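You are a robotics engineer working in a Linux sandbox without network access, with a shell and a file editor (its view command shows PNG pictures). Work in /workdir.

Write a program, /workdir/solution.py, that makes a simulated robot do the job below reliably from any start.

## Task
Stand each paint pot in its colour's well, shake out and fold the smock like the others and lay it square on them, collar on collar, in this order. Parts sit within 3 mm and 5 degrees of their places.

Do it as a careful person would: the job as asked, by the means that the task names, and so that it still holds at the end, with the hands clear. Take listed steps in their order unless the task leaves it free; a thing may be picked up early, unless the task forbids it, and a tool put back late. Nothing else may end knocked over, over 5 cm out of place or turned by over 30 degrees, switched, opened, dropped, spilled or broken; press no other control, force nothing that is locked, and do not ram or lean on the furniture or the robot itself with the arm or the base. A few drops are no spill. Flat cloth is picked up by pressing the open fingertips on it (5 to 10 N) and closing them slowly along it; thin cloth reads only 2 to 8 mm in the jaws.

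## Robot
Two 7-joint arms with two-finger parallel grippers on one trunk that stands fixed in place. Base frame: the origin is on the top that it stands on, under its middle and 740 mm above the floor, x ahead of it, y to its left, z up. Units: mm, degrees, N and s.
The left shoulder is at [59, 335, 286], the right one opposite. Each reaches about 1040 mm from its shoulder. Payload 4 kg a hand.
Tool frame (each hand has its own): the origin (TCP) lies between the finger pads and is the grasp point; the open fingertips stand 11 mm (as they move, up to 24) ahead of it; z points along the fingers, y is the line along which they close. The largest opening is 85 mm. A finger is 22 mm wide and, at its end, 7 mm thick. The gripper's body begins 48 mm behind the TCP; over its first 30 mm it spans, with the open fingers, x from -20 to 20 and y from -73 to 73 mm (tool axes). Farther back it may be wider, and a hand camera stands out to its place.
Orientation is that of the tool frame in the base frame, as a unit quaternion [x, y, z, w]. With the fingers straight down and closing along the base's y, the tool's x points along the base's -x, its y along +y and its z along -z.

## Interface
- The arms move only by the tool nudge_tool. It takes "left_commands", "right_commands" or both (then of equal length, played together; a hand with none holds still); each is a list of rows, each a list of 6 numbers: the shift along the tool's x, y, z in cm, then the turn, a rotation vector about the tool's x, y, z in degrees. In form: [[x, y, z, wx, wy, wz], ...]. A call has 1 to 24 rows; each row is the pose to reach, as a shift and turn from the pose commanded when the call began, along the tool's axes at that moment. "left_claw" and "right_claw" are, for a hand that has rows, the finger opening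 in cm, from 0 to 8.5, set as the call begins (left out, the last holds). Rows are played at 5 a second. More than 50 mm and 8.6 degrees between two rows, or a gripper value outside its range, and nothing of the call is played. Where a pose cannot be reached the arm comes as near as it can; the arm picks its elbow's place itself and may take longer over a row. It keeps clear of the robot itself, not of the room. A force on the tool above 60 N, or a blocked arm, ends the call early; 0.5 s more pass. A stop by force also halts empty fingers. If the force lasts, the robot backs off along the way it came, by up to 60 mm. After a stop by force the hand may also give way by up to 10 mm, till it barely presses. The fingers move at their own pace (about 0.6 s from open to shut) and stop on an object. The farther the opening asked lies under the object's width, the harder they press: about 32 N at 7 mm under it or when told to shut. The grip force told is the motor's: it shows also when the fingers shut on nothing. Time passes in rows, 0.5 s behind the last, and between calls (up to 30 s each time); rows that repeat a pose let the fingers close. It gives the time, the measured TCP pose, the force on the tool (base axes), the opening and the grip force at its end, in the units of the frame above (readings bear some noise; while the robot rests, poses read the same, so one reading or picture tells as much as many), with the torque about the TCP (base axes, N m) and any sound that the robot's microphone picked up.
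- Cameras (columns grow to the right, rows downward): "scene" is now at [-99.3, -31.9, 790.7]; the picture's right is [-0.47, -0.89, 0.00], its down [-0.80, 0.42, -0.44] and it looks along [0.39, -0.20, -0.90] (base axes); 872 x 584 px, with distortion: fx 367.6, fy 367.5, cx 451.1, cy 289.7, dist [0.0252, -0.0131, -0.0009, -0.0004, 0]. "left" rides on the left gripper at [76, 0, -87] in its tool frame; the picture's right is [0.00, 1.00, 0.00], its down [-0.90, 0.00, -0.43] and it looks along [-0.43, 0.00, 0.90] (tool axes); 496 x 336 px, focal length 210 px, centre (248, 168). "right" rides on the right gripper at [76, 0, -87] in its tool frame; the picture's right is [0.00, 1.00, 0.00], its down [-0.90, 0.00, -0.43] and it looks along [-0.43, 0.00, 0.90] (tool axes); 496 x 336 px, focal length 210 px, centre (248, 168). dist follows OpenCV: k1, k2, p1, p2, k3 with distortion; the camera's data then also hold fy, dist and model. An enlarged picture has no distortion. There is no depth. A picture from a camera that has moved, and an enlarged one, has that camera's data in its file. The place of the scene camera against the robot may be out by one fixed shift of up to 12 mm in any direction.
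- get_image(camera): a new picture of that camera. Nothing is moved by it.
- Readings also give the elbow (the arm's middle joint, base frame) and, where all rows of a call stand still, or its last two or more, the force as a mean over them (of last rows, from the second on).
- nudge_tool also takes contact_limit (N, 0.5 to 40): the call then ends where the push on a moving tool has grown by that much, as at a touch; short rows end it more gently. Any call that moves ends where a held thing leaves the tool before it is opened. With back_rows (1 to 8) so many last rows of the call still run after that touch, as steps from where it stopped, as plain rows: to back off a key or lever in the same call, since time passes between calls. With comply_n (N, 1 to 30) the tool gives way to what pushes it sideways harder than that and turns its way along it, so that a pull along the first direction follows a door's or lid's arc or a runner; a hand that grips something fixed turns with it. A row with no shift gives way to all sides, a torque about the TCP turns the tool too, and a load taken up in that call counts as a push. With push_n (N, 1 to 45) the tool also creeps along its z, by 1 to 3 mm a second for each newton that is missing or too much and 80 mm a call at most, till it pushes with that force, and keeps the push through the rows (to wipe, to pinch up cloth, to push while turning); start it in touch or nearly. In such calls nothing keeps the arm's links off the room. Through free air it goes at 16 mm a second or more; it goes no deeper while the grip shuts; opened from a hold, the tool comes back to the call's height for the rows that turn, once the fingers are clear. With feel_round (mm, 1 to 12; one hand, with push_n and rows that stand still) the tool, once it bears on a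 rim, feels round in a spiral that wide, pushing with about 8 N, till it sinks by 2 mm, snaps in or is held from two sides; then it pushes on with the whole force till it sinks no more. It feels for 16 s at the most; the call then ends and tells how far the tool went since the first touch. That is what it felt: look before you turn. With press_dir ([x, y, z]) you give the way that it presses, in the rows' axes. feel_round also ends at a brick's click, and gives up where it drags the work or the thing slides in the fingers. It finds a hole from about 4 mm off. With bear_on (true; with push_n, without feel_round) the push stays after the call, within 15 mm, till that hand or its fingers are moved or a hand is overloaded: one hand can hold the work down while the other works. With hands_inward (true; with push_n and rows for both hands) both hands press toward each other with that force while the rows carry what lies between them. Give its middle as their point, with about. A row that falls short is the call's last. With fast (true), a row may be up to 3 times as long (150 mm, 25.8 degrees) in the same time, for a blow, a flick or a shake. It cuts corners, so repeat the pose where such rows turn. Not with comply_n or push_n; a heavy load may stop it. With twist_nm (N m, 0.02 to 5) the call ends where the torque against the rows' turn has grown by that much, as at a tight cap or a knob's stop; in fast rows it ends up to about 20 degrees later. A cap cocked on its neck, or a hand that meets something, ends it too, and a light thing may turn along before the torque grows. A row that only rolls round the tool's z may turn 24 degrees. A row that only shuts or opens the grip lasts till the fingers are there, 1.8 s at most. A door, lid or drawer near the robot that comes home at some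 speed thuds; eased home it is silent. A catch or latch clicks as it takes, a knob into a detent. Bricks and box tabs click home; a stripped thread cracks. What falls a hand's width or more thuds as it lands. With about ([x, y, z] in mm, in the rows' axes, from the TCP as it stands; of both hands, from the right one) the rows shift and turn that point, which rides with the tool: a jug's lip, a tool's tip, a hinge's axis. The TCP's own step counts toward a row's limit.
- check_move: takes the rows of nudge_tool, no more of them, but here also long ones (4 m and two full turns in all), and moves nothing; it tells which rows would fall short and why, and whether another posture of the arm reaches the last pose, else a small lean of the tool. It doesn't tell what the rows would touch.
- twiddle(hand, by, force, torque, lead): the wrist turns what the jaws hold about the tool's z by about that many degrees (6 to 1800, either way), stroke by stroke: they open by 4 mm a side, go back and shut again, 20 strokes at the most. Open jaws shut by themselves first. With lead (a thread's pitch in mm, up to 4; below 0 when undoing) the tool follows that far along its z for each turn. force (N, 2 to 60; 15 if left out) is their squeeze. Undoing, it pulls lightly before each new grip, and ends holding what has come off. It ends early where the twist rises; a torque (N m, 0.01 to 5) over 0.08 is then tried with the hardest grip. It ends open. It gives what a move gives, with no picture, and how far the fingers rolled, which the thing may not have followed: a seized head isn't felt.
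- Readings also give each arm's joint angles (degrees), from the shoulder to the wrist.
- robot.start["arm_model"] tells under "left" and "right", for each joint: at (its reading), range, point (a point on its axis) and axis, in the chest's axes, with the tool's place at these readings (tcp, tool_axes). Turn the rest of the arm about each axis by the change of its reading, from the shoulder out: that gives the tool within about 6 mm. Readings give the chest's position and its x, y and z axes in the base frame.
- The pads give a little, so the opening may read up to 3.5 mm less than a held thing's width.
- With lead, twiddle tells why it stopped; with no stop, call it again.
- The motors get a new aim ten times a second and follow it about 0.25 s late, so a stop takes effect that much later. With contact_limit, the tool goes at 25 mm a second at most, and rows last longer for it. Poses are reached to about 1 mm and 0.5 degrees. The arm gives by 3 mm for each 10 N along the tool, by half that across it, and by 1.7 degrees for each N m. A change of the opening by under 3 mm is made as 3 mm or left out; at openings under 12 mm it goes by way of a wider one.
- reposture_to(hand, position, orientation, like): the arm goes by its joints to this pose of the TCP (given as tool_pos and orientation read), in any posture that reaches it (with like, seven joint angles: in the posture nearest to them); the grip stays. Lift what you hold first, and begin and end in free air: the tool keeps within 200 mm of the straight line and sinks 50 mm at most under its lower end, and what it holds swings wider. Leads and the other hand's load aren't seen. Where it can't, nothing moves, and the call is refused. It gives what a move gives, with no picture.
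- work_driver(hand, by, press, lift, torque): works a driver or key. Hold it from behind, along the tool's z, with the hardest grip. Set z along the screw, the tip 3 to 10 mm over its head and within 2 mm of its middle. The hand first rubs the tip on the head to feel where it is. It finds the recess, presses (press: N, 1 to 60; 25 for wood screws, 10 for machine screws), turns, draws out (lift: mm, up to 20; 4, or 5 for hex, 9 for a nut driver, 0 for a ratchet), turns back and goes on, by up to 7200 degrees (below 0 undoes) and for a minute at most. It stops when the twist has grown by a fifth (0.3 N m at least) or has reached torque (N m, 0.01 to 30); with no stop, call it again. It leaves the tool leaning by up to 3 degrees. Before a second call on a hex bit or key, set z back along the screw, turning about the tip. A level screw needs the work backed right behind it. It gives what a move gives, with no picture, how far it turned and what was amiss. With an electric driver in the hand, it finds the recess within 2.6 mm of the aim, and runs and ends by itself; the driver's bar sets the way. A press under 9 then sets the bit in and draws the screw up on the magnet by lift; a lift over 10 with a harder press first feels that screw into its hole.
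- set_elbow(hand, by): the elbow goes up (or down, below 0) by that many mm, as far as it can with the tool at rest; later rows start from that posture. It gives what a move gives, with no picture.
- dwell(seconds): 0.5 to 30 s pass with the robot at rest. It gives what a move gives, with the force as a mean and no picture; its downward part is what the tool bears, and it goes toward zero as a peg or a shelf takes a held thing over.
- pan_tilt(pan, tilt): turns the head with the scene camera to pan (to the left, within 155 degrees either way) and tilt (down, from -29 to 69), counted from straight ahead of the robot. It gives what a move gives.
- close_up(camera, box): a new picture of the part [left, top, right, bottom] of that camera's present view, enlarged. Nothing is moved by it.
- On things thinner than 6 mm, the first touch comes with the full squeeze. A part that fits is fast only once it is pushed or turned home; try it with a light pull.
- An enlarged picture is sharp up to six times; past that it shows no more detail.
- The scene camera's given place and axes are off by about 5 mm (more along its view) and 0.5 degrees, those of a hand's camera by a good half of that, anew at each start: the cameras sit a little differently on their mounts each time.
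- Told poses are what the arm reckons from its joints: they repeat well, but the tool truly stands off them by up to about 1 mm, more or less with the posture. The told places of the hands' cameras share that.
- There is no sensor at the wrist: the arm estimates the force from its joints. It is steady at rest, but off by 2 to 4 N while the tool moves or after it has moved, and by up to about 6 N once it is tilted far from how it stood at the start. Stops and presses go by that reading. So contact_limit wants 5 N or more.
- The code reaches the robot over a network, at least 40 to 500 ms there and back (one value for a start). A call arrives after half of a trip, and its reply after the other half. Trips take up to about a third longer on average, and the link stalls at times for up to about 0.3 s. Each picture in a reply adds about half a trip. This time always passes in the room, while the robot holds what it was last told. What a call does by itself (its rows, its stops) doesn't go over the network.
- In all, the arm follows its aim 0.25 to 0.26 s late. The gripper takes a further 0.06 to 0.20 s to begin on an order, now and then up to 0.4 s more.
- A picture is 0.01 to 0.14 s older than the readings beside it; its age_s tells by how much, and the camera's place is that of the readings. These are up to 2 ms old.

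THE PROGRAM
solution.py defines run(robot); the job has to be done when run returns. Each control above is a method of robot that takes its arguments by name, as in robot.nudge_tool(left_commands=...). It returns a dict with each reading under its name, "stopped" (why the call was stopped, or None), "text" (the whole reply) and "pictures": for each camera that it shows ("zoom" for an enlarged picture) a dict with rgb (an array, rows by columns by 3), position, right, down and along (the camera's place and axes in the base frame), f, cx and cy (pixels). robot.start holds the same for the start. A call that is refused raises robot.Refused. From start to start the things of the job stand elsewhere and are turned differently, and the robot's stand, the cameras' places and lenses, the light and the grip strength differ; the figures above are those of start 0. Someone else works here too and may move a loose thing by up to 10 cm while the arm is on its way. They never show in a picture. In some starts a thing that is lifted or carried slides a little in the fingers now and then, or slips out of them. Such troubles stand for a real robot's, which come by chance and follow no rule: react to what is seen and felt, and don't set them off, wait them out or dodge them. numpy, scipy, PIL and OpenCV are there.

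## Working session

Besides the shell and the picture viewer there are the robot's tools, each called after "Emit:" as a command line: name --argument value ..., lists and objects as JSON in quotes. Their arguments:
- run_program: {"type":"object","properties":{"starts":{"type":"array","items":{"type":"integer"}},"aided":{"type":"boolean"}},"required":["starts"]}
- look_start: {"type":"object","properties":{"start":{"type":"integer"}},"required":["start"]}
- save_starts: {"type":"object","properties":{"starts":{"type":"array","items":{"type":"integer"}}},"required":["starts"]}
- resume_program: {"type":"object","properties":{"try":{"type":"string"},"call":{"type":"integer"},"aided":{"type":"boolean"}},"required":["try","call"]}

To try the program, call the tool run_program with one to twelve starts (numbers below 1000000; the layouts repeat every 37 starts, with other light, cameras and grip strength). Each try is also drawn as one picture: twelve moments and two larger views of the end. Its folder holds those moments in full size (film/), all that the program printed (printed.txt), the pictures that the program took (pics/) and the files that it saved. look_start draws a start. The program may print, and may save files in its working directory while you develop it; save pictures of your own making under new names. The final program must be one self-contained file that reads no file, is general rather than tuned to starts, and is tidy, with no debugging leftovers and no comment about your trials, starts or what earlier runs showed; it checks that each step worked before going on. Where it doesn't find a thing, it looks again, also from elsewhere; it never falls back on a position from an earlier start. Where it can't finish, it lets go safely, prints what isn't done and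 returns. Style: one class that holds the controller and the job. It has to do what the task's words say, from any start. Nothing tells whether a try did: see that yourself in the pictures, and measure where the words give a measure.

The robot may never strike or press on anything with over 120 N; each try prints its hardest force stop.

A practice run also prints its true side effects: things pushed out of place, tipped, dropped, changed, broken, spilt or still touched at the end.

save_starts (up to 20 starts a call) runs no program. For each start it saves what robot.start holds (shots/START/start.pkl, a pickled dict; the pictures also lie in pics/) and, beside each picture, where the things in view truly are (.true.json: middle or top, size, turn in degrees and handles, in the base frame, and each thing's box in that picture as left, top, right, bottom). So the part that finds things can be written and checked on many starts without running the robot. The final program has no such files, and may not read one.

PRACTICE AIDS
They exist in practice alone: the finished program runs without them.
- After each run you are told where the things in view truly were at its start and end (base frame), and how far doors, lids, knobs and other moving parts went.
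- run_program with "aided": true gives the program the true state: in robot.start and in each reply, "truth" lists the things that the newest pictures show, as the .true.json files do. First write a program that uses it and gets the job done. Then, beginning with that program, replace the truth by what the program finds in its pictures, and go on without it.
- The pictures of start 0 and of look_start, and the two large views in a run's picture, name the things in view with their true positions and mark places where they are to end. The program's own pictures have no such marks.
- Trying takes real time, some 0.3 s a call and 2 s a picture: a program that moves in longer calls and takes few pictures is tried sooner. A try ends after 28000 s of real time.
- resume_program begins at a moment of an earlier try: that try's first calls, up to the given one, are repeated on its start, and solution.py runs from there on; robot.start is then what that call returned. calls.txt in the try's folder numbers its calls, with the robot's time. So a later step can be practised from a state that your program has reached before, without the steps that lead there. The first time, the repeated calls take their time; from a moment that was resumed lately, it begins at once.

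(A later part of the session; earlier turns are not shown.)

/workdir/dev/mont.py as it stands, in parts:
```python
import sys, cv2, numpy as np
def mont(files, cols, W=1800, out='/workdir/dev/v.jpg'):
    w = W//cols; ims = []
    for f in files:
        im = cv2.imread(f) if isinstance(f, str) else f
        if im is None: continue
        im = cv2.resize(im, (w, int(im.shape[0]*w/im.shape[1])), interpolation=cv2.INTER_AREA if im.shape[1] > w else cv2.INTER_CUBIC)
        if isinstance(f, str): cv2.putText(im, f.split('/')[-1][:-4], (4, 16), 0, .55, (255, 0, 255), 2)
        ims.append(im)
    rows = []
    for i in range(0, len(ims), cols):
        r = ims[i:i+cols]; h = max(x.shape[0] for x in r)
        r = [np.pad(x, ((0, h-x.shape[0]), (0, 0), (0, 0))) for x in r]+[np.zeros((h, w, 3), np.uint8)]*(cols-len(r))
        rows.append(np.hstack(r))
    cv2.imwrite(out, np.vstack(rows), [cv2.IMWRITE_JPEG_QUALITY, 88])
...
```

Emit:
run_program --starts '[230,239,241,243,245,246,247,248,249,251,252,254]'

```text
start 230: the program ran to its end; ended at 1412 s after 639 calls; force stops 0; side effects: none; picture: runs/049_start230/film.png
truly, at the start (base frame, mm): paint pot middle [283.0, 74.0, 23.0], turned -9.0 degrees; paint pot middle [462.0, -117.0, 19.0], turned -96.0 degrees; paint pot middle [315.0, -153.0, 32.0], turned 100.0 degrees; paint pot middle [380.0, -20.0, 32.0], turned 83.0 degrees; paint pot middle [292.0, -63.0, 32.0], turned -82.0 degrees; yellow painting smock middle [-12.0, -840.0, 32.0], its own corners (two of the hem, then the upper outer ends) [[0.0, -918.0, 1.0], [-15.0, -847.0, 1.0], [82.0, -782.0, 1.0], [-84.0, -901.0, 1.0]], the middle of its top edge [3.0, -755.0, 5.0], 21% lying open; folded smock middle [309.0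, -815.0, 40.0], turned 104.0 degrees; pots board middle [270.0, -85.0, 5.0], turned 90.0 degrees; folded smock middle [299.0, -828.0, 19.0], turned 102.0 degrees; smock board middle [305.0, -821.0, 5.0], turned 103.0 degrees; beech pot holder middle [188.0, -85.0, 18.0], turned 90.0 degrees
truly, at the end (base frame, mm): paint pot middle [157.0, -141.0, 40.0], turned -9.0 degrees; paint pot middle [161.0, -82.0, 40.0], turned -78.0 degrees; paint pot middle [163.0, -24.0, 40.0], turned 115.0 degrees; paint pot middle [219.0, -143.0, 40.0], turned 83.0 degrees; paint pot middle [222.0, -26.0, 40.0], turned -69.0 degrees; yellow painting smock middle [312.0, -815.0, 65.0], its own corners (two of the hem, then the upper outer ends) [[223.0, -919.0, 50.0], [247.0, -768.0, 58.0], [235.0, -763.0, 66.0], [251.0, -831.0, 67.0]], the middle of its top edge [201.0, -834.0, 52.0], 29% lying open
Done.

start 239: the program ran to its end; ended at 851 s after 405 calls; force stops 0; side effects: none; picture: runs/049_start239/film.png
truly, at the start (base frame, mm): paint pot middle [373.0, 170.0, 23.0], turned -172.0 degrees; paint pot middle [517.0, 30.0, 32.0], turned 140.0 degrees; paint pot middle [485.0, -84.0, 32.0], turned 104.0 degrees; paint pot middle [564.0, 121.0, 19.0], turned 99.0 degrees; paint pot middle [415.0, 15.0, 32.0], turned 150.0 degrees; yellow painting smock middle [60.0, -767.0, 32.0], its own corners (two of the hem, then the upper outer ends) [[81.0, -843.0, 1.0], [58.0, -774.0, 1.0], [146.0, -698.0, 1.0], [-4.0, -837.0, 1.0]], the middle of its top edge [64.0, -681.0, 5.0], 20% lying open; pots board middle [370.0, 15.0, 5.0], turned 90.0 degrees; beech pot holder middle [288.0, 15.0, 18.0], turned 90.0 degrees
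truly, at the end (base frame, mm): paint pot middle [260.0, -43.0, 40.0], turned -172.0 degrees; paint pot middle [259.0, 14.0, 40.0], turned 156.0 degrees; paint pot middle [260.0, 72.0, 40.0], turned 119.0 degrees; paint pot middle [320.0, -44.0, 40.0], turned -167.0 degrees; paint pot middle [320.0, 73.0, 40.0], turned 165.0 degrees; yellow painting smock middle [393.0, -756.0, 65.0], its own corners (two of the hem, then the upper outer ends) [[306.0, -779.0, 56.0], [325.0, -697.0, 68.0], [344.0, -691.0, 72.0], [330.0, -756.0, 76.0]], the middle of its top edge [277.0, -753.0, 52.0], 28% lying open
Done.

start 241: the program ran to its end; ended at 754 s after 378 calls; force stops 0; side effects: none; picture: runs/049_start241/film.png
truly, at the start (base frame, mm): paint pot middle [467.0, 179.0, 23.0], turned 177.0 degrees; paint pot middle [431.0, -66.0, 32.0], turned -160.0 degrees; paint pot middle [563.0, -75.0, 18.0], turned 83.0 degrees; paint pot middle [480.0, 23.0, 32.0], turned -123.0 degrees; paint pot middle [415.0, 15.0, 32.0], turned 150.0 degrees; yellow painting smock middle [64.0, -763.0, 32.0], its own corners (two of the hem, then the upper outer ends) [[84.0, -840.0, 1.0], [62.0, -770.0, 1.0], [152.0, -695.0, 1.0], [-1.0, -831.0, 1.0]], the middle of its top edge [70.0, -677.0, 5.0], 21% lying open; folded smock middle [401.0, -730.0, 40.0], turned 107.0 degrees; folded smock middle [392.0, -742.0, 19.0], turned 104.0 degrees; smock board middle [397.0, -736.0, 5.0], turned 106.0 degrees; pots board middle [370.0, 15.0, 5.0], turned 90.0 degrees; beech pot holder middle [288.0, 15.0, 18.0], turned 90.0 degrees
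truly, at the end (base frame, mm): paint pot middle [258.0, -42.0, 40.0], turned 177.0 degrees; paint pot middle [257.0, 16.0, 40.0], turned -129.0 degrees; paint pot middle [258.0, 73.0, 40.0], turned 112.0 degrees; paint pot middle [318.0, -43.0, 40.0], turned -124.0 degrees; paint pot middle [318.0, 74.0, 40.0], turned 165.0 degrees; yellow painting smock middle [405.0, -718.0, 64.0], its own corners (two of the hem, then the upper outer ends) [[308.0, -787.0, 54.0], [304.0, -669.0, 58.0], [334.0, -664.0, 71.0], [350.0, -721.0, 68.0]], the middle of its top edge [299.0, -736.0, 53.0], 29% lying open
Done.

start 243: the program ran to its end; ended at 566 s after 324 calls; force stops 0; side effects: none; picture: runs/049_start243/film.png
truly, at the start (base frame, mm): paint pot middle [389.0, 209.0, 23.0], turned -12.0 degrees; paint pot middle [493.0, 5.0, 32.0], turned -81.0 degrees; paint pot middle [414.0, 0.0, 32.0], turned -51.0 degrees; paint pot middle [512.0, 83.0, 32.0], turned 171.0 degrees; paint pot middle [479.0, -81.0, 32.0], turned -39.0 degrees; yellow painting smock middle [63.0, -765.0, 32.0], its own corners (two of the hem, then the upper outer ends) [[76.0, -843.0, 1.0], [60.0, -772.0, 1.0], [157.0, -706.0, 1.0], [-8.0, -827.0, 1.0]], the middle of its top edge [77.0, -680.0, 5.0], 20% lying open; folded smock middle [395.0, -740.0, 40.0], turned 86.0 degrees; folded smock middle [385.0, -739.0, 19.0], turned 84.0 degrees; smock board middle [389.0, -744.0, 5.0], turned 85.0 degrees; pots board middle [370.0, 15.0, 5.0], turned 90.0 degrees; beech pot holder middle [288.0, 15.0, 18.0], turned 90.0 degrees
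truly, at the end (base frame, mm): paint pot middle [259.0, -43.0, 40.0], turned -27.0 degrees; paint pot middle [258.0, 15.0, 40.0], turned -66.0 degrees; paint pot middle [258.0, 72.0, 40.0], turned -37.0 degrees; paint pot middle [319.0, -42.0, 40.0], turned 171.0 degrees; paint pot middle [318.0, 73.0, 40.0], turned -24.0 degrees; yellow painting smock middle [396.0, -737.0, 66.0], its own corners (two of the hem, then the upper outer ends) [[284.0, -833.0, 54.0], [326.0, -702.0, 61.0], [335.0, -691.0, 73.0], [344.0, -746.0, 59.0]], the middle of its top edge [283.0, -726.0, 52.0], 29% lying open
Done.

start 245: the program ran to its end; ended at 567 s after 318 calls; force stops 0; side effects: none; picture: runs/049_start245/film.png
truly, at the start (base frame, mm): paint pot middle [405.0, 259.0, 32.0], turned 171.0 degrees; paint pot middle [485.0, 93.0, 32.0], turned 152.0 degrees; paint pot middle [415.0, 97.0, 32.0], turned 100.0 degrees; paint pot middle [507.0, 238.0, 32.0], turned 73.0 degrees; paint pot middle [415.0, 165.0, 32.0], turned 150.0 degrees; yellow painting smock middle [85.0, -582.0, 32.0], its own corners (two of the hem, then the upper outer ends) [[63.0, -658.0, 1.0], [79.0, -587.0, 1.0], [195.0, -569.0, 1.0], [-6.0, -608.0, 1.0]], the middle of its top edge [134.0, -511.0, 5.0], 20% lying open; beech pot holder middle [288.0, 165.0, 18.0], turned 90.0 degrees; pots board middle [370.0, 165.0, 5.0], turned 90.0 degrees; folded smock middle [387.0, -582.0, 40.0], turned 99.0 degrees; folded smock middle [376.0, -593.0, 19.0], turned 96.0 degrees
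truly, at the end (base frame, mm): paint pot middle [259.0, 107.0, 40.0], turned 172.0 degrees; paint pot middle [259.0, 165.0, 40.0], turned -178.0 degrees; paint pot middle [259.0, 224.0, 40.0], turned 100.0 degrees; paint pot middle [319.0, 107.0, 40.0], turned 73.0 degrees; paint pot middle [319.0, 223.0, 40.0], turned 150.0 degrees; yellow painting smock middle [395.0, -580.0, 65.0], its own corners (two of the hem, then the upper outer ends) [[306.0, -624.0, 59.0], [337.0, -519.0, 60.0], [350.0, -524.0, 75.0], [355.0, -576.0, 60.0]], the middle of its top edge [278.0, -606.0, 52.0], 30% lying open; folded smock middle [386.0, -576.0, 40.0], turned 99.0 degrees; folded smock middle [375.0, -588.0, 19.0], turned 96.0 degrees; smock board middle [382.0, -582.0, 5.0], turned 98.0 degrees
Done.

start 246: the program ran to its end; ended at 643 s after 325 calls; force stops 0; side effects: none; picture: runs/049_start246/film.png
truly, at the start (base frame, mm): paint pot middle [188.0, 319.0, 23.0], turned 132.0 degrees; paint pot middle [394.0, 156.0, 32.0], turned -9.0 degrees; paint pot middle [331.0, 115.0, 32.0], turned 145.0 degrees; paint pot middle [306.0, 234.0, 32.0], turned 170.0 degrees; paint pot middle [283.0, 163.0, 32.0], turned -165.0 degrees; yellow painting smock middle [586.0, -638.0, 32.0], its own corners (two of the hem, then the upper outer ends) [[638.0, -698.0, 2.0], [587.0, -646.0, 1.0], [635.0, -539.0, 1.0], [558.0, -728.0, 1.0]], the middle of its top edge [554.0, -558.0, 5.0], 20% lying open; pots board middle [251.0, 131.0, 5.0], turned 135.0 degrees; beech pot holder middle [193.0, 73.0, 18.0], turned 135.0 degrees
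truly, at the end (base frame, mm): paint pot middle [215.0, 13.0, 40.0], turned -132.0 degrees; paint pot middle [176.0, 56.0, 40.0], turned 18.0 degrees; paint pot middle [137.0, 99.0, 40.0], turned 157.0 degrees; paint pot middle [260.0, 53.0, 40.0], turned 169.0 degrees; paint pot middle [182.0, 139.0, 40.0], turned -152.0 degrees; yellow painting smock middle [825.0, -377.0, 63.0], its own corners (two of the hem, then the upper outer ends) [[784.0, -480.0, 54.0], [740.0, -401.0, 65.0], [725.0, -359.0, 63.0], [781.0, -397.0, 68.0]], the middle of its top edge [741.0, -453.0, 52.0], 29% lying open
Done.

start 247: the program ran to its end; ended at 678 s after 342 calls; force stops 0; side effects: none; picture: runs/049_start247/film.png
truly, at the start (base frame, mm): paint pot middle [422.0, 151.0, 19.0], turned 175.0 degrees; paint pot middle [476.0, -64.0, 32.0], turned -104.0 degrees; paint pot middle [415.0, -53.0, 32.0], turned 100.0 degrees; paint pot middle [504.0, 155.0, 19.0], turned -6.0 degrees; paint pot middle [396.0, 15.0, 32.0], turned 30.0 degrees; yellow painting smock middle [82.0, -769.0, 32.0], its own corners (two of the hem, then the upper outer ends) [[107.0, -844.0, 1.0], [80.0, -776.0, 1.0], [165.0, -695.0, 1.0], [22.0, -841.0, 1.0]], the middle of its top edge [82.0, -682.0, 5.0], 21% lying open; pots board middle [370.0, 15.0, 5.0], turned 90.0 degrees; beech pot holder middle [288.0, 15.0, 18.0], turned 90.0 degrees; folded smock middle [382.0, -746.0, 40.0], turned 94.0 degrees; folded smock middle [370.0, -753.0, 19.0], turned 91.0 degrees; smock board middle [378.0, -751.0, 5.0], turned 92.0 degrees
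truly, at the end (base frame, mm): paint pot middle [258.0, -39.0, 40.0], turned 76.0 degrees; paint pot middle [258.0, 18.0, 40.0], turned -120.0 degrees; paint pot middle [259.0, 75.0, 40.0], turned 106.0 degrees; paint pot middle [317.0, -41.0, 40.0], turned 144.0 degrees; paint pot middle [320.0, 76.0, 40.0], turned 14.0 degrees; yellow painting smock middle [395.0, -737.0, 64.0], its own corners (two of the hem, then the upper outer ends) [[287.0, -814.0, 53.0], [342.0, -683.0, 56.0], [331.0, -645.0, 50.0], [337.0, -734.0, 67.0]], the middle of its top edge [279.0, -739.0, 52.0], 31% lying open
Done.

start 248: the program ran to its end; ended at 618 s after 320 calls; force stops 0; side effects: none; picture: runs/049_start248/film.png
truly, at the start (base frame, mm): paint pot middle [397.0, 111.0, 32.0], turned -168.0 degrees; paint pot middle [474.0, -45.0, 32.0], turned -173.0 degrees; paint pot middle [488.0, 19.0, 32.0], turned 46.0 degrees; paint pot middle [514.0, 107.0, 32.0], turned -76.0 degrees; paint pot middle [398.0, 6.0, 32.0], turned 178.0 degrees; yellow painting smock middle [66.0, -774.0, 32.0], its own corners (two of the hem, then the upper outer ends) [[98.0, -847.0, 1.0], [65.0, -782.0, 1.0], [142.0, -694.0, 1.0], [13.0, -852.0, 1.0]], the middle of its top edge [58.0, -688.0, 5.0], 20% lying open; pots board middle [370.0, 15.0, 5.0], turned 90.0 degrees; folded smock middle [406.0, -770.0, 40.0], turned 88.0 degrees; beech pot holder middle [288.0, 15.0, 18.0], turned 90.0 degrees; folded smock middle [396.0, -771.0, 19.0], turned 86.0 degrees; smock board middle [400.0, -774.0, 5.0], turned 87.0 degrees
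truly, at the end (base frame, mm): paint pot middle [258.0, -43.0, 40.0], turned -168.0 degrees; paint pot middle [258.0, 14.0, 40.0], turned -143.0 degrees; paint pot middle [259.0, 72.0, 40.0], turned 47.0 degrees; paint pot middle [318.0, -44.0, 40.0], turned -76.0 degrees; paint pot middle [319.0, 73.0, 40.0], turned -166.0 degrees; yellow painting smock middle [415.0, -767.0, 64.0], its own corners (two of the hem, then the upper outer ends) [[311.0, -793.0, 59.0], [322.0, -701.0, 64.0], [373.0, -702.0, 76.0], [370.0, -760.0, 65.0]], the middle of its top edge [308.0, -751.0, 58.0], 27% lying open
Done.

start 249: the program ran to its end; ended at 661 s after 361 calls; force stops 0; side effects: poster black on the floor; picture: runs/049_start249/film.png
truly, at the start (base frame, mm): paint pot middle [331.0, 155.0, 23.0], turned 36.0 degrees; paint pot middle [482.0, -19.0, 32.0], turned 75.0 degrees; paint pot middle [415.0, -53.0, 32.0], turned 100.0 degrees; paint pot middle [558.0, 66.0, 19.0], turned -95.0 degrees; paint pot middle [415.0, 15.0, 32.0], turned 150.0 degrees; yellow painting smock middle [77.0, -732.0, 32.0], its own corners (two of the hem, then the upper outer ends) [[108.0, -805.0, 1.0], [76.0, -740.0, 1.0], [153.0, -653.0, 1.0], [23.0, -810.0, 1.0]], the middle of its top edge [70.0, -646.0, 5.0], 20% lying open; pots board middle [370.0, 15.0, 5.0], turned 90.0 degrees; folded smock middle [391.0, -665.0, 40.0], turned 94.0 degrees; beech pot holder middle [288.0, 15.0, 18.0], turned 90.0 degrees; folded smock middle [378.0, -672.0, 19.0], turned 92.0 degrees; smock board middle [386.0, -670.0, 5.0], turned 93.0 degrees
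truly, at the end (base frame, mm): paint pot middle [251.0, -42.0, 40.0], turned 34.0 degrees; paint pot middle [252.0, 17.0, 40.0], turned 105.0 degrees; paint pot middle [255.0, 75.0, 40.0], turned 100.0 degrees; paint pot middle [314.0, 73.0, 40.0], turned 164.0 degrees; yellow painting smock middle [77.0, -732.0, 32.0], its own corners (two of the hem, then the upper outer ends) [[108.0, -805.0, 1.0], [76.0, -740.0, 1.0], [153.0, -653.0, 1.0], [23.0, -810.0, 1.0]], the middle of its top edge [70.0, -646.0, 5.0], 20% lying open; folded smock middle [391.0, -665.0, 40.0], turned 94.0 degrees; folded smock middle [378.0, -672.0, 19.0], turned 92.0 degrees; smock board middle [386.0, -670.0, 5.0], turned 93.0 degrees
Not done: the black pot is not in its well; the smock does not lie neatly folded on the pile.

start 251: the program ran to its end; ended at 728 s after 375 calls; force stops 0; side effects: none; picture: runs/049_start251/film.png
truly, at the start (base frame, mm): paint pot middle [379.0, 334.0, 23.0], turned -11.0 degrees; paint pot middle [565.0, 39.0, 18.0], turned -79.0 degrees; paint pot middle [483.0, 139.0, 32.0], turned 109.0 degrees; paint pot middle [384.0, 171.0, 32.0], turned 84.0 degrees; paint pot middle [380.0, 109.0, 32.0], turned -179.0 degrees; yellow painting smock middle [92.0, -678.0, 32.0], its own corners (two of the hem, then the upper outer ends) [[76.0, -755.0, 1.0], [86.0, -683.0, 1.0], [200.0, -655.0, 1.0], [3.0, -711.0, 1.0]], the middle of its top edge [135.0, -603.0, 5.0], 21% lying open; beech pot holder middle [288.0, 115.0, 18.0], turned 90.0 degrees; pots board middle [370.0, 115.0, 5.0], turned 90.0 degrees; folded smock middle [405.0, -655.0, 40.0], turned 94.0 degrees
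truly, at the end (base frame, mm): paint pot middle [258.0, 56.0, 40.0], turned -26.0 degrees; paint pot middle [259.0, 115.0, 40.0], turned 124.0 degrees; paint pot middle [259.0, 173.0, 40.0], turned 109.0 degrees; paint pot middle [318.0, 57.0, 40.0], turned 84.0 degrees; paint pot middle [318.0, 173.0, 40.0], turned -163.0 degrees; yellow painting smock middle [415.0, -653.0, 64.0], its own corners (two of the hem, then the upper outer ends) [[319.0, -703.0, 65.0], [332.0, -618.0, 67.0], [368.0, -603.0, 76.0], [352.0, -659.0, 75.0]], the middle of its top edge [303.0, -638.0, 52.0], 27% lying open
Done.

start 252: the program ran to its end; ended at 587 s after 322 calls; force stops 0; side effects: none; picture: runs/049_start252/film.png
truly, at the start (base frame, mm): paint pot middle [251.0, 266.0, 23.0], turned 35.0 degrees; paint pot middle [393.0, 47.0, 32.0], turned 171.0 degrees; paint pot middle [318.0, 35.0, 32.0], turned -132.0 degrees; paint pot middle [402.0, 165.0, 32.0], turned 92.0 degrees; paint pot middle [315.0, 154.0, 32.0], turned -7.0 degrees; yellow painting smock middle [8.0, -653.0, 32.0], its own corners (two of the hem, then the upper outer ends) [[13.0, -732.0, 1.0], [4.0, -660.0, 1.0], [106.0, -603.0, 1.0], [-69.0, -708.0, 1.0]], the middle of its top edge [30.0, -569.0, 5.0], 21% lying open; pots board middle [270.0, 115.0, 5.0], turned 90.0 degrees; folded smock middle [308.0, -632.0, 40.0], turned 83.0 degrees; folded smock middle [299.0, -629.0, 19.0], turned 80.0 degrees; smock board middle [303.0, -636.0, 5.0], turned 81.0 degrees; beech pot holder middle [188.0, 115.0, 18.0], turned 90.0 degrees
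truly, at the end (base frame, mm): paint pot middle [160.0, 65.0, 40.0], turned 37.0 degrees; paint pot middle [157.0, 122.0, 40.0], turned -155.0 degrees; paint pot middle [153.0, 181.0, 40.0], turned -174.0 degrees; paint pot middle [219.0, 67.0, 40.0], turned 79.0 degrees; paint pot middle [213.0, 184.0, 40.0], turned 12.0 degrees; yellow painting smock middle [324.0, -626.0, 64.0], its own corners (two of the hem, then the upper outer ends) [[210.0, -641.0, 59.0], [230.0, -579.0, 66.0], [273.0, -558.0, 70.0], [304.0, -615.0, 72.0]], the middle of its top edge [220.0, -615.0, 59.0], 27% lying open
Done.

start 254: the program ran to its end; ended at 1354 s after 639 calls; force stops 0; side effects: none; picture: runs/049_start254/film.png
truly, at the start (base frame, mm): paint pot middle [380.0, 352.0, 23.0], turned 168.0 degrees; paint pot middle [442.0, 221.0, 32.0], turned -114.0 degrees; paint pot middle [349.0, 92.0, 32.0], turned 96.0 degrees; paint pot middle [364.0, 177.0, 32.0], turned 46.0 degrees; paint pot middle [442.0, 27.0, 19.0], turned 180.0 degrees; yellow painting smock middle [-8.0, -636.0, 32.0], its own corners (two of the hem, then the upper outer ends) [[-5.0, -715.0, 1.0], [-12.0, -643.0, 1.0], [91.0, -588.0, 1.0], [-86.0, -689.0, 1.0]], the middle of its top edge [15.0, -553.0, 5.0], 21% lying open; pots board middle [320.0, 165.0, 5.0], turned 90.0 degrees; beech pot holder middle [238.0, 165.0, 18.0], turned 90.0 degrees
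truly, at the end (base frame, mm): paint pot middle [208.0, 108.0, 40.0], turned 123.0 degrees; paint pot middle [207.0, 166.0, 40.0], turned -99.0 degrees; paint pot middle [207.0, 224.0, 40.0], turned 65.0 degrees; paint pot middle [267.0, 108.0, 40.0], turned 47.0 degrees; paint pot middle [268.0, 224.0, 40.0], turned -157.0 degrees; yellow painting smock middle [371.0, -592.0, 64.0], its own corners (two of the hem, then the upper outer ends) [[271.0, -639.0, 52.0], [289.0, -550.0, 59.0], [310.0, -513.0, 66.0], [334.0, -591.0, 70.0]], the middle of its top edge [255.0, -587.0, 53.0], 28% lying open; folded smock middle [361.0, -600.0, 40.0], turned 88.0 degrees
Done.
```

```bash
cd /workdir && cp solution.py sol_049.py && cp -r src src_bak10 && for s in 230 239 241 243 245 246 247 248 249 251 252 254; do echo $s $(ls runs/049_start$s/pics | wc -l) $(tail -1 runs/049_start$s/calls.txt); done; ls runs/049_start249 runs/049_start249/film; cat runs/049_start249/pics/*_right.json | head -40
```

```text
230 266 639 1411.9 s nudge_tool
239 224 405 850.8 s nudge_tool
241 222 378 753.5 s nudge_tool
243 218 324 566.2 s nudge_tool
245 208 318 566.8 s nudge_tool
246 214 325 642.8 s nudge_tool
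247 230 342 677.9 s nudge_tool
248 210 320 617.9 s nudge_tool
249 266 361 661.1 s nudge_tool
251 232 375 728.0 s nudge_tool
252 208 322 587.0 s nudge_tool
254 264 639 1353.7 s nudge_tool
runs/049_start249:
calls.txt
film
film.png
pics
printed.txt
solution.py

runs/049_start249/film:
00_0s.png
01_22s.png
02_61s.png
03_85s.png
04_134s.png
05_181s.png
06_252s.png
07_322s.png
08_437s.png
09_512s.png
10_625s.png
11_661s.png
{"position": [294.9, -394.9, 412.2], "right": [0.0029, 1.0, 0.0003], "down": [0.9027, -0.0026, 0.4302], "along": [0.4302, -0.001, -0.9027], "f": 210.2, "cx": 248.0, "cy": 168.0, "age_s": 0.022}{"position": [299.8, 11.3, 281.6], "right": [-0.3035, -0.9529, -0.0007], "down": [-0.8913, 0.2836, 0.3537], "along": [-0.3368, 0.108, -0.9353], "f": 210.2, "cx": 248.0, "cy": 168.0, "age_s": 0.019}{"position": [293.5, 45.3, 399.6], "right": [0.8411, -0.5409, -0.0016], "down": [-0.5058, -0.7876, 0.3521], "along": [-0.1918, -0.2953, -0.936], "f": 210.2, "cx": 248.0, "cy": 168.0, "age_s": 0.044}{"position": [261.4, 31.8, 279.5], "right": [0.7403, 0.6723, -0.0006], "down": [0.6294, -0.6927, 0.3522], "along": [0.2364, -0.2612, -0.936], "f": 210.2, "cx": 248.0, "cy": 168.0, "age_s": 0.02}{"position": [290.7, 24.1, 250.3], "right": [0.8416, -0.54, -0.0053], "down": [-0.5048, -0.7902, 0.3476], "along": [-0.1919, -0.29, -0.9376], "f": 210.2, "cx": 248.0, "cy": 168.0, "age_s": 0.025}{"position": [422.6, 16.1, 211.7], "right": [0.6884, -0.7254, 0.0071], "down": [-0.6806, -0.6425, 0.352], "along": [-0.2508, -0.2471, -0.936], "f": 210.2, "cx": 248.0, "cy": 168.0, "age_s": 0.019}{"position": [413.0, 17.4, 215.3], "right": [0.7009, -0.7133, -0.0027], "down": [-0.669, -0.6587, 0.3443], "along": [-0.2473, -0.2396, -0.9388], "f": 210.2, "cx": 248.0, "cy": 168.0, "age_s": 0.021}{"position":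 [315.6, 78.0, 213.4], "right": [0.8661, -0.4999, 0.0031], "down": [-0.4689, -0.8102, 0.3518], "along": [-0.1733, -0.3061, -0.9361], "f": 210.2, "cx": 248.0, "cy": 168.0, "age_s": 0.02}{"position": [268.4, 121.9, 249.6], "right": [0.8442, -0.5361, 0.0011], "down": [-0.5022, -0.79, 0.3517], "along": [-0.1877, -0.2974, -0.9361], "f": 210.2, "cx": 248.0, "cy": 168.0, "age_s": 0.021}{"position": [380.3, 52.4, 248.2], "right": [0.8445, -0.5356, -0.0055], "down": [-0.4997, -0.7915, 0.3518], "along": [-0.1928, -0.2944, -0.9361], "f": 210.2, "cx": 248.0, "cy": 168.0, "age_s": 0.031}{"position": [332.0, 158.2, 214.9], "right": [0.8712, -0.4908, 0.0016], "down": [-0.4611, -0.8172, 0.3458], "along": [-0.1684, -0.302, -0.9383], "f": 210.2, "cx": 248.0, "cy": 168.0, "age_s": 0.037}{"position": [260.9, -44.1, 212.8], "right": [0.8694, -0.494, -0.0065], "down": [-0.4613, -0.8164, 0.3475], "along": [-0.1769, -0.299, -0.9377], "f": 210.2, "cx": 248.0, "cy": 168.0, "age_s": 0.046}{"position": [209.2, 6.4, 248.9], "right": [0.8256, -0.5643, -0.0014], "down": [-0.527, -0.7719, 0.3556], "along": [-0.2018, -0.2929, -0.9346], "f": 210.2, "cx": 248.0, "cy": 168.0, "age_s": 0.043}{"position": [316.5, -66.5, 248.6], "right": [0.8306, -0.5569, -0.0012], "down": [-0.5218, -0.779, 0.3478], "along": [-0.1946, -0.2883, -0.9376], "f": 210.2, "cx": 248.0, "cy": 168.0, "age_s": 0.04}{"position": [420.4, -50.6, 215.6], "right": [0.6086, -0.7935, 0.0045], "down": [-0.7452, -0.5696, 0.3469], "along": [-0.2727, -0.2144, -0.9379], "f": 210.2, "cx": 248.0, "cy": 168.0, "age_s": 0.042}{"position": [254.4, 77.1, 214.8], "right": [0.709, -0.7052, -0.0067], "down": [-0.6577, -0.6646, 0.3545], "along": [-0.2544, -0.2471, -0.935], "f": 210.2, "cx": 248.0, "cy": 168.0, "age_s": 0.034}{"position": [200.7, 115.6, 249.4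], "right": [0.9001, -0.4356, 0.0024], "down": [-0.409, -0.8431, 0.3492], "along": [-0.15, -0.3153, -0.9371], "f": 210.2, "cx": 248.0, "cy": 168.0, "age_s": 0.02}{"position": [319.5, 58.5, 248.7], "right": [0.8999, -0.4363, -0.0035], "down": [-0.4077, -0.8436, 0.3496], "along": [-0.1555, -0.3131, -0.9369], "f": 210.2, "cx": 248.0, "cy": 168.0, "age_s": 0.033}{"position": [490.3, -16.6, 214.8], "right": [0.5871, -0.8095, 0.0021], "down": [-0.7579, -0.5486, 0.3529], "along": [-0.2845, -0.2087, -0.9357], "f": 210.2, "cx": 248.0, "cy": 168.0, "age_s": 0.039}{"position": [479.2, -15.9, 215.0], "right": [0.5981, -0.8014, 0.0006], "down": [-0.7523, -0.5613, 0.3447], "along": [-0.276, -0.2066, -0.9387], "f": 210.2, "cx": 248.0, "cy": 168.0, "age_s": 0.02}{"position": [258.5, 17.2, 215.3], "right": [0.8664, -0.4993, -0.0072], "down": [-0.4666, -0.8145, 0.3448], "along": [-0.1781, -0.2954, -0.9386], "f": 210.2, "cx": 248.0, "cy": 168.0, "age_s": 0.022}{"position": [201.8, 62.6, 248.5], "right": [0.8722, -0.4891, 0.0014], "down": [-0.459, -0.8175, 0.348], "along": [-0.1691, -0.3043, -0.9375], "f": 210.2, "cx": 248.0, "cy": 168.0, "age_s": 0.047}{"position": [317.3, -1.1, 248.9], "right": [0.8735, -0.4868, -0.0038], "down": [-0.4539, -0.8173, 0.355], "along": [-0.1759, -0.3083, -0.9349], "f": 210.2, "cx": 248.0, "cy": 168.0, "age_s": 0.033}{"position": [548.1, 66.9, 216.0], "right": [0.6275, -0.7786, 0.0058], "down": [-0.7309, -0.5864, 0.3493], "along": [-0.2686, -0.2233, -0.937], "f": 210.2, "cx": 248.0, "cy": 168.0, "age_s": 0.038}{"position": [389.7, 134.9, 215.0], "right": [0.8137, -0.5812, -0.0022], "down": [-0.5435, -0.7623, 0.3514], "along": [-0.206, -0.2848, -0.9363], "f": 210.2, "cx": 248.0, "cy": 168.0, "age_s": 0.028}{"position": [345.4, 228.2, 214.1], "right": [0.8897, -0.4567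, 0.0008], "down": [-0.4284, -0.8339, 0.3481], "along": [-0.1583, -0.3101, -0.9374], "f": 210.2, "cx": 248.0, "cy": 168.0, "age_s": 0.041}{"position": [430.9, -182.9, 519.7], "right": [-0.006, -1.0, 0.0003], "down": [-0.9375, 0.0056, 0.3479], "along": [-0.3479, 0.0018, -0.9376], "f": 210.2, "cx": 248.0, "cy": 168.0, "age_s": 0.05}{"position": [250.6, -42.5, 519.2], "right": [-0.0011, -1.0, 0.0005], "down": [-0.9351, 0.0012, 0.3544], "along": [-0.3544, -0.0002, -0.9351], "f": 210.2, "cx": 248.0, "cy": 168.0, "age_s": 0.023}{"position": [313.8, 16.3, 557.6], "right": [-0.0071, -1.0, -0.0004], "down": [-0.9369, 0.0065, 0.3494], "along": [-0.3494, 0.0029, -0.9369], "f": 210.2, "cx": 248.0, "cy": 168.0, "age_s": 0.029}{"position": [266.9, 16.3, 250.2], "right": [0.7653, -0.6436, 0.0058], "down": [-0.6054, -0.7168, 0.3459], "along": [-0.2184, -0.2683, -0.9383], "f": 210.2, "cx": 248.0, "cy": 168.0, "age_s": 0.047}{"position": [430.4, -182.3, 520.1], "right": [-0.0051, -1.0, -0.001], "down": [-0.9382, 0.0044, 0.3461], "along": [-0.346, 0.0027, -0.9382], "f": 210.2, "cx": 248.0, "cy": 168.0, "age_s": 0.035}{"position": [252.4, -40.5, 518.8], "right": [-0.0048, -1.0, 0.0067], "down": [-0.9361, 0.0068, 0.3517], "along": [-0.3518, -0.0047, -0.9361], "f": 210.2, "cx": 248.0, "cy": 168.0, "age_s": 0.027}{"position": [318.0, 18.7, 557.3], "right": [-0.015, -0.9999, 0.0034], "down": [-0.9365, 0.0152, 0.3503], "along": [-0.3503, 0.0021, -0.9366], "f": 210.2, "cx": 248.0, "cy": 168.0, "age_s": 0.042}{"position": [268.2, 15.9, 249.4], "right": [0.7612, -0.6485, 0.0076], "down": [-0.6097, -0.7118, 0.3489], "along": [-0.2209, -0.2701, -0.9371], "f": 210.2, "cx": 248.0, "cy": 168.0, "age_s": 0.047}{"position": [432.3, -183.5, 520.6], "right": [-0.0117, -0.9999, -0.0038], "down": [-0.9361, 0.0096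, 0.3515], "along": [-0.3514, 0.0076, -0.9362], "f": 210.2, "cx": 248.0, "cy": 168.0, "age_s": 0.033}{"position": [252.6, -41.6, 519.9], "right": [-0.0116, -0.9999, -0.0026], "down": [-0.9358, 0.01, 0.3524], "along": [-0.3524, 0.0065, -0.9359], "f": 210.2, "cx": 248.0, "cy": 168.0, "age_s": 0.043}{"position": [313.5, 16.7, 558.4], "right": [-0.0103, -0.9999, -0.0025], "down": [-0.938, 0.0088, 0.3467], "along": [-0.3466, 0.0059, -0.938], "f": 210.2, "cx": 248.0, "cy": 168.0, "age_s": 0.024}{"position": [270.2, 11.6, 249.4], "right": [0.7575, -0.6528, 0.005], "down": [-0.6124, -0.7079, 0.3519], "along": [-0.2262, -0.2696, -0.9361], "f": 210.2, "cx": 248.0, "cy": 168.0, "age_s": 0.039}{"position": [431.5, -184.0, 519.9], "right": [-0.0114, -0.9999, -0.002], "down": [-0.936, 0.01, 0.3519], "along": [-0.3518, 0.0058, -0.9361], "f": 210.2, "cx": 248.0, "cy": 168.0, "age_s": 0.025}{"position": [253.6, -40.3, 518.7], "right": [-0.0122, -0.9999, 0.004], "down": [-0.9367, 0.0128, 0.3499], "along": [-0.3499, 0.0006, -0.9368], "f": 210.2, "cx": 248.0, "cy": 168.0, "age_s": 0.049}{"position": [316.8, 17.8, 560.7], "right": [-0.0137, -0.9999, 0.0001], "down": [-0.938, 0.0129, 0.3466], "along": [-0.3466, 0.0046, -0.9381], "f": 210.2, "cx": 248.0, "cy": 168.0, "age_s": 0.038}{"position": [269.6, 11.5, 249.2], "right": [0.7544, -0.6564, -0.0015], "down": [-0.6148, -0.7074, 0.3485], "along": [-0.2297, -0.2619, -0.9373], "f": 210.2, "cx": 248.0, "cy": 168.0, "age_s": 0.033}{"position": [433.6, -183.6, 518.4], "right": [-0.0093, -0.9999, 0.0041], "down": [-0.9351, 0.0102, 0.3543], "along": [-0.3543, -0.0005, -0.9351], "f": 210.2, "cx": 248.0, "cy": 168.0, "age_s": 0.05}{"position": [254.5, -39.1, 516.8], "right": [-0.011, -0.9999, 0.0079], "down": [-0.9357, 0.013, 0.3525], "along": [-0.3526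, -0.0035, -0.9358], "f": 210.2, "cx": 248.0, "cy": 168.0, "age_s": 0.037}{"position": [318.1, 15.1, 562.9], "right": [-0.0112, -0.9999, -0.0075], "down": [-0.9362, 0.0079, 0.3516], "along": [-0.3515, 0.0109, -0.9362], "f": 210.2, "cx": 248.0, "cy": 168.0, "age_s": 0.035}{"position": [269.3, 12.9, 249.7], "right": [0.7575, -0.6528, 0.0019], "down": [-0.6126, -0.71, 0.3472], "along": [-0.2252, -0.2642, -0.9378], "f": 210.2, "cx": 248.0, "cy": 168.0, "age_s": 0.034}{"position": [408.7, -553.0, 215.1], "right": [-0.5385, -0.8426, 0.0001], "down": [-0.7895, 0.5047, 0.3493], "along": [-0.2943, 0.1881, -0.937], "f": 210.2, "cx": 248.0, "cy": 168.0, "age_s": 0.024}{"position": [433.3, -184.1, 519.2], "right": [-0.0095, -1.0, 0.0036], "down": [-0.9363, 0.0101, 0.351], "along": [-0.3511, 0.0, -0.9363], "f": 210.2, "cx": 248.0, "cy": 168.0, "age_s": 0.022}{"position": [251.2, -42.8, 518.4], "right": [-0.0074, -1.0, -0.0006], "down": [-0.9391, 0.0067, 0.3436], "along": [-0.3436, 0.0031, -0.9391], "f": 210.2, "cx": 248.0, "cy": 168.0, "age_s": 0.034}{"position": [314.4, 17.8, 559.9], "right": [-0.0059, -1.0, -0.0003], "down": [-0.9378, 0.0054, 0.3473], "along": [-0.3473, 0.0023, -0.9378], "f": 210.2, "cx": 248.0, "cy": 168.0, "age_s": 0.034}{"position": [270.0, 14.0, 249.2], "right": [0.7588, -0.6514, -0.0019], "down": [-0.6114, -0.7133, 0.3429], "along": [-0.2247, -0.259, -0.9394], "f": 210.2, "cx": 248.0, "cy": 168.0, "age_s": 0.043}{"position": [431.4, -181.7, 520.0], "right": [-0.0068, -1.0, 0.0025], "down": [-0.9365, 0.0073, 0.3506], "along": [-0.3506, -0.0, -0.9365], "f": 210.2, "cx": 248.0, "cy": 168.0, "age_s": 0.041}{"position": [255.2, -41.5, 520.4], "right": [-0.0138, -0.9999, -0.003], "down": [-0.937, 0.0119, 0.3491], "along": [-0.349, 0.0075, -0.9371], "f": 210.2, "cx":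 248.0, "cy": 168.0, "age_s": 0.046}{"position": [317.7, 17.8, 559.0], "right": [-0.0108, -0.9999, -0.0018], "down": [-0.9369, 0.0095, 0.3493], "along": [-0.3492, 0.0054, -0.937], "f": 210.2, "cx": 248.0, "cy": 168.0, "age_s": 0.024}{"position": [268.5, 12.9, 250.3], "right": [0.7578, -0.6523, 0.0055], "down": [-0.6126, -0.7088, 0.3497], "along": [-0.2242, -0.2684, -0.9369], "f": 210.2, "cx": 248.0, "cy": 168.0, "age_s": 0.049}
```

View /workdir/runs/049_start249/film.png

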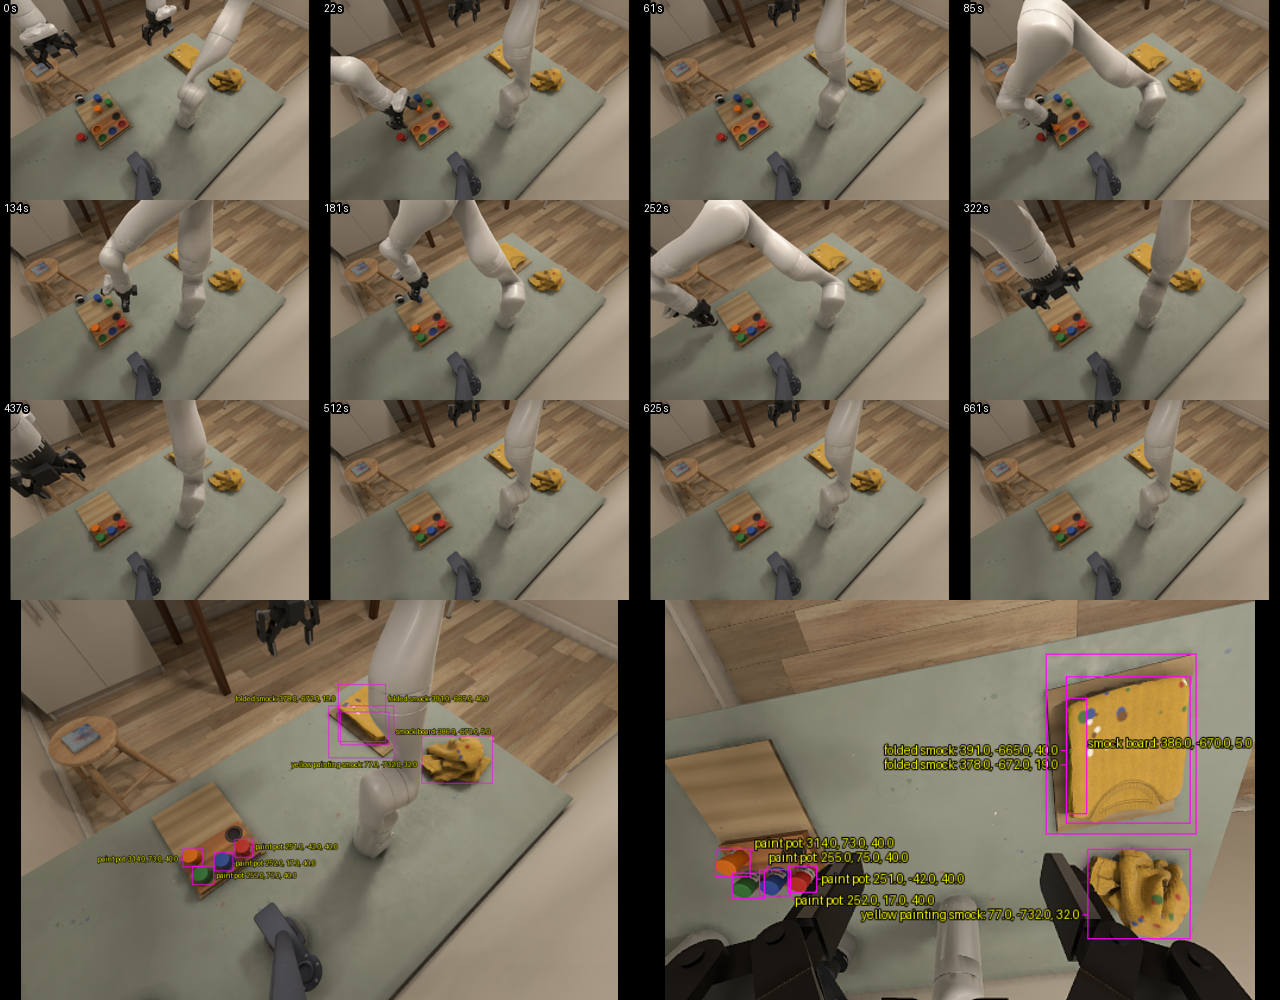

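```bash
cd /workdir/runs/049_start249 && awk '$2>185 && $2<300' calls.txt | tr '\n' ';'; echo; ls pics/*.png | sed -n 60,82p | tr '\n' ' '; cat ../../dev/show.py
```

```text
108 185.7 s nudge_tool;109 187.3 s nudge_tool;110 188.8 s nudge_tool;111 191.0 s nudge_tool;112 193.1 s nudge_tool;113 193.3 s get_image;114 193.9 s close_up;115 194.3 s close_up;116 196.1 s nudge_tool;117 197.6 s nudge_tool;118 199.7 s nudge_tool;119 201.1 s nudge_tool;120 202.5 s nudge_tool;121 203.9 s nudge_tool;122 204.2 s get_image;123 204.6 s close_up;124 206.1 s nudge_tool;125 206.4 s get_image;126 206.8 s close_up;127 209.6 s nudge_tool;128 209.9 s get_image;129 210.3 s close_up;130 216.2 s nudge_tool;131 217.8 s nudge_tool;132 219.9 s nudge_tool;133 222.8 s nudge_tool;134 226.6 s nudge_tool;135 228.2 s nudge_tool;136 229.6 s nudge_tool;137 230.9 s nudge_tool;138 237.0 s reposture_to;139 238.6 s nudge_tool;140 238.8 s get_image;141 243.2 s nudge_tool;142 243.4 s get_image;143 243.9 s close_up;144 246.3 s nudge_tool;145 247.9 s nudge_tool;146 249.9 s nudge_tool;147 251.5 s nudge_tool;148 254.8 s nudge_tool;149 256.3 s nudge_tool;150 259.0 s nudge_tool;151 260.5 s nudge_tool;152 262.1 s nudge_tool;153 264.2 s nudge_tool;154 271.9 s reposture_to;155 275.8 s nudge_tool;156 276.1 s get_image;157 276.5 s close_up;158 281.0 s nudge_tool;159 283.6 s nudge_tool;160 283.9 s get_image;161 284.4 s close_up;162 290.5 s nudge_tool;163 292.1 s nudge_tool;164 294.1 s nudge_tool;165 295.9 s nudge_tool;166 298.3 s nudge_tool;167 299.9 s nudge_tool;
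pics/150_zoom.png pics/152_right.png pics/153_zoom.png pics/166_scene.png pics/168_right.png pics/169_zoom.png pics/184_right.png pics/185_zoom.png pics/188_left.png pics/189_zoom.png pics/199_scene.png pics/201_left.png pics/205_right.png pics/210_right.png pics/214_right.png pics/216_right.png pics/217_zoom.png pics/221_left.png pics/222_zoom.png pics/229_scene.png pics/231_left.png pics/235_right.png pics/239_right.png """montage of a run's kept pictures: ortho views for hand pictures, crops for scene pictures"""
from t_fit import *
ims=[]
for pat in sys.argv[3:]:
  for f in sorted(glob.glob('/workdir/runs/'+pat+'.pkl')):
    if 'memo' in f: continue
    j,p=load(f)
    name=f.split('runs/')[1][:-4].replace('_start','/')
    sm=[t for t in p['truth'] or [] if 'own_corners' in t]
    if p['rgb'].shape[1]==872:
        hands=np.mean([p['state'][h+'_tool_pos'] for h in HANDS],0) if 'one' not in f else np.array(p['state']['right_tool_pos'])
        c=project(p,hands-[0,0,40]).astype(int); x=np.clip(c[0]-140,0,872-280); y=np.clip(c[1]-140,0,584-280)
        im=cv2.resize(p['rgb'][y:y+280,x:x+280,::-1],(550,550),interpolation=cv2.INTER_CUBIC)
    elif p.get('raw'):
        im=np.pad(p['rgb'][...,::-1],((80,80),(0,0),(0,0))).copy()
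    else:
        z=p.get('z',8)
        c=p.get('centre')
        if c is None:
            points,known,patches=j.cloth_patches(p,8,j.pile) if 'pile' not in f else (None,None,None)
            c=points[patches[0]].mean(0) if patches else j.pile[:2]
        reach=p.get('reach',280)
        im,px=view(j,p,np.array(c),reach,z,reach/275)
        for t in sm:
            for a in px(np.array(t['own_corners'])[:,:2]): cv2.circle(im,tuple(a),4,(0,255,0),1)
        for a in px(np.array(p.get('marks',np.zeros((0,2))))): cv2.circle(im,tuple(a),3,(0,0,255),-1)
        for k in range(0,2*reach,100): cv2.line(im,(int(k*275/reach),544),(int(k*275/reach),550),(255,0,0),2)
    if sm: name+=f" z{sm[0]['top_z']:.0f}"
    cv2.putText(im,name,(4,22),0,.7,(255,0,255),2); ims.append(im)
mont(ims,int(sys.argv[1]),int(sys.argv[2]))
```

```bash
cd /workdir && cat > dev/pm.py <<'E'
import sys,cv2,numpy as np
cols=int(sys.argv[1]); w=int(sys.argv[2]); ims=[]
for f in sys.argv[3:]:
    im=cv2.imread(f); h=int(w*.68); s=min(w/im.shape[1],h/im.shape[0]); im=cv2.resize(im,None,fx=s,fy=s,interpolation=cv2.INTER_AREA)
    c=np.zeros((h,w,3),np.uint8); c[:im.shape[0],:im.shape[1]]=im[:h,:w]
    cv2.putText(c,f.split('start')[-1].replace('/pics','').replace('/film','')[:-4],(4,18),0,.55,(255,0,255),2); ims.append(c)
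while len(ims)%cols: ims.append(ims[0]*0)
cv2.imwrite('/workdir/dev/v.jpg',np.vstack([np.hstack(ims[i:i+cols]) for i in range(0,len(ims),cols)]),[1,88])
E
cd runs/049_start249; ls pics/*.png | sed -n 48,66p | tr '\n' ' '; python ../../dev/pm.py 3 480 $PWD/pics/13[0-9]*.png $PWD/pics/14*.png $PWD/pics/15*.png $PWD/pics/16*.png $PWD/pics/18*.png $PWD/film/06*.png
```

```text
pics/120_zoom.png pics/122_right.png pics/123_zoom.png pics/126_right.png pics/128_right.png pics/129_zoom.png pics/136_right.png pics/137_zoom.png pics/138_zoom.png pics/146_right.png pics/147_zoom.png pics/149_right.png pics/150_zoom.png pics/152_right.png pics/153_zoom.png pics/166_scene.png pics/168_right.png pics/169_zoom.png pics/184_right.png 
```

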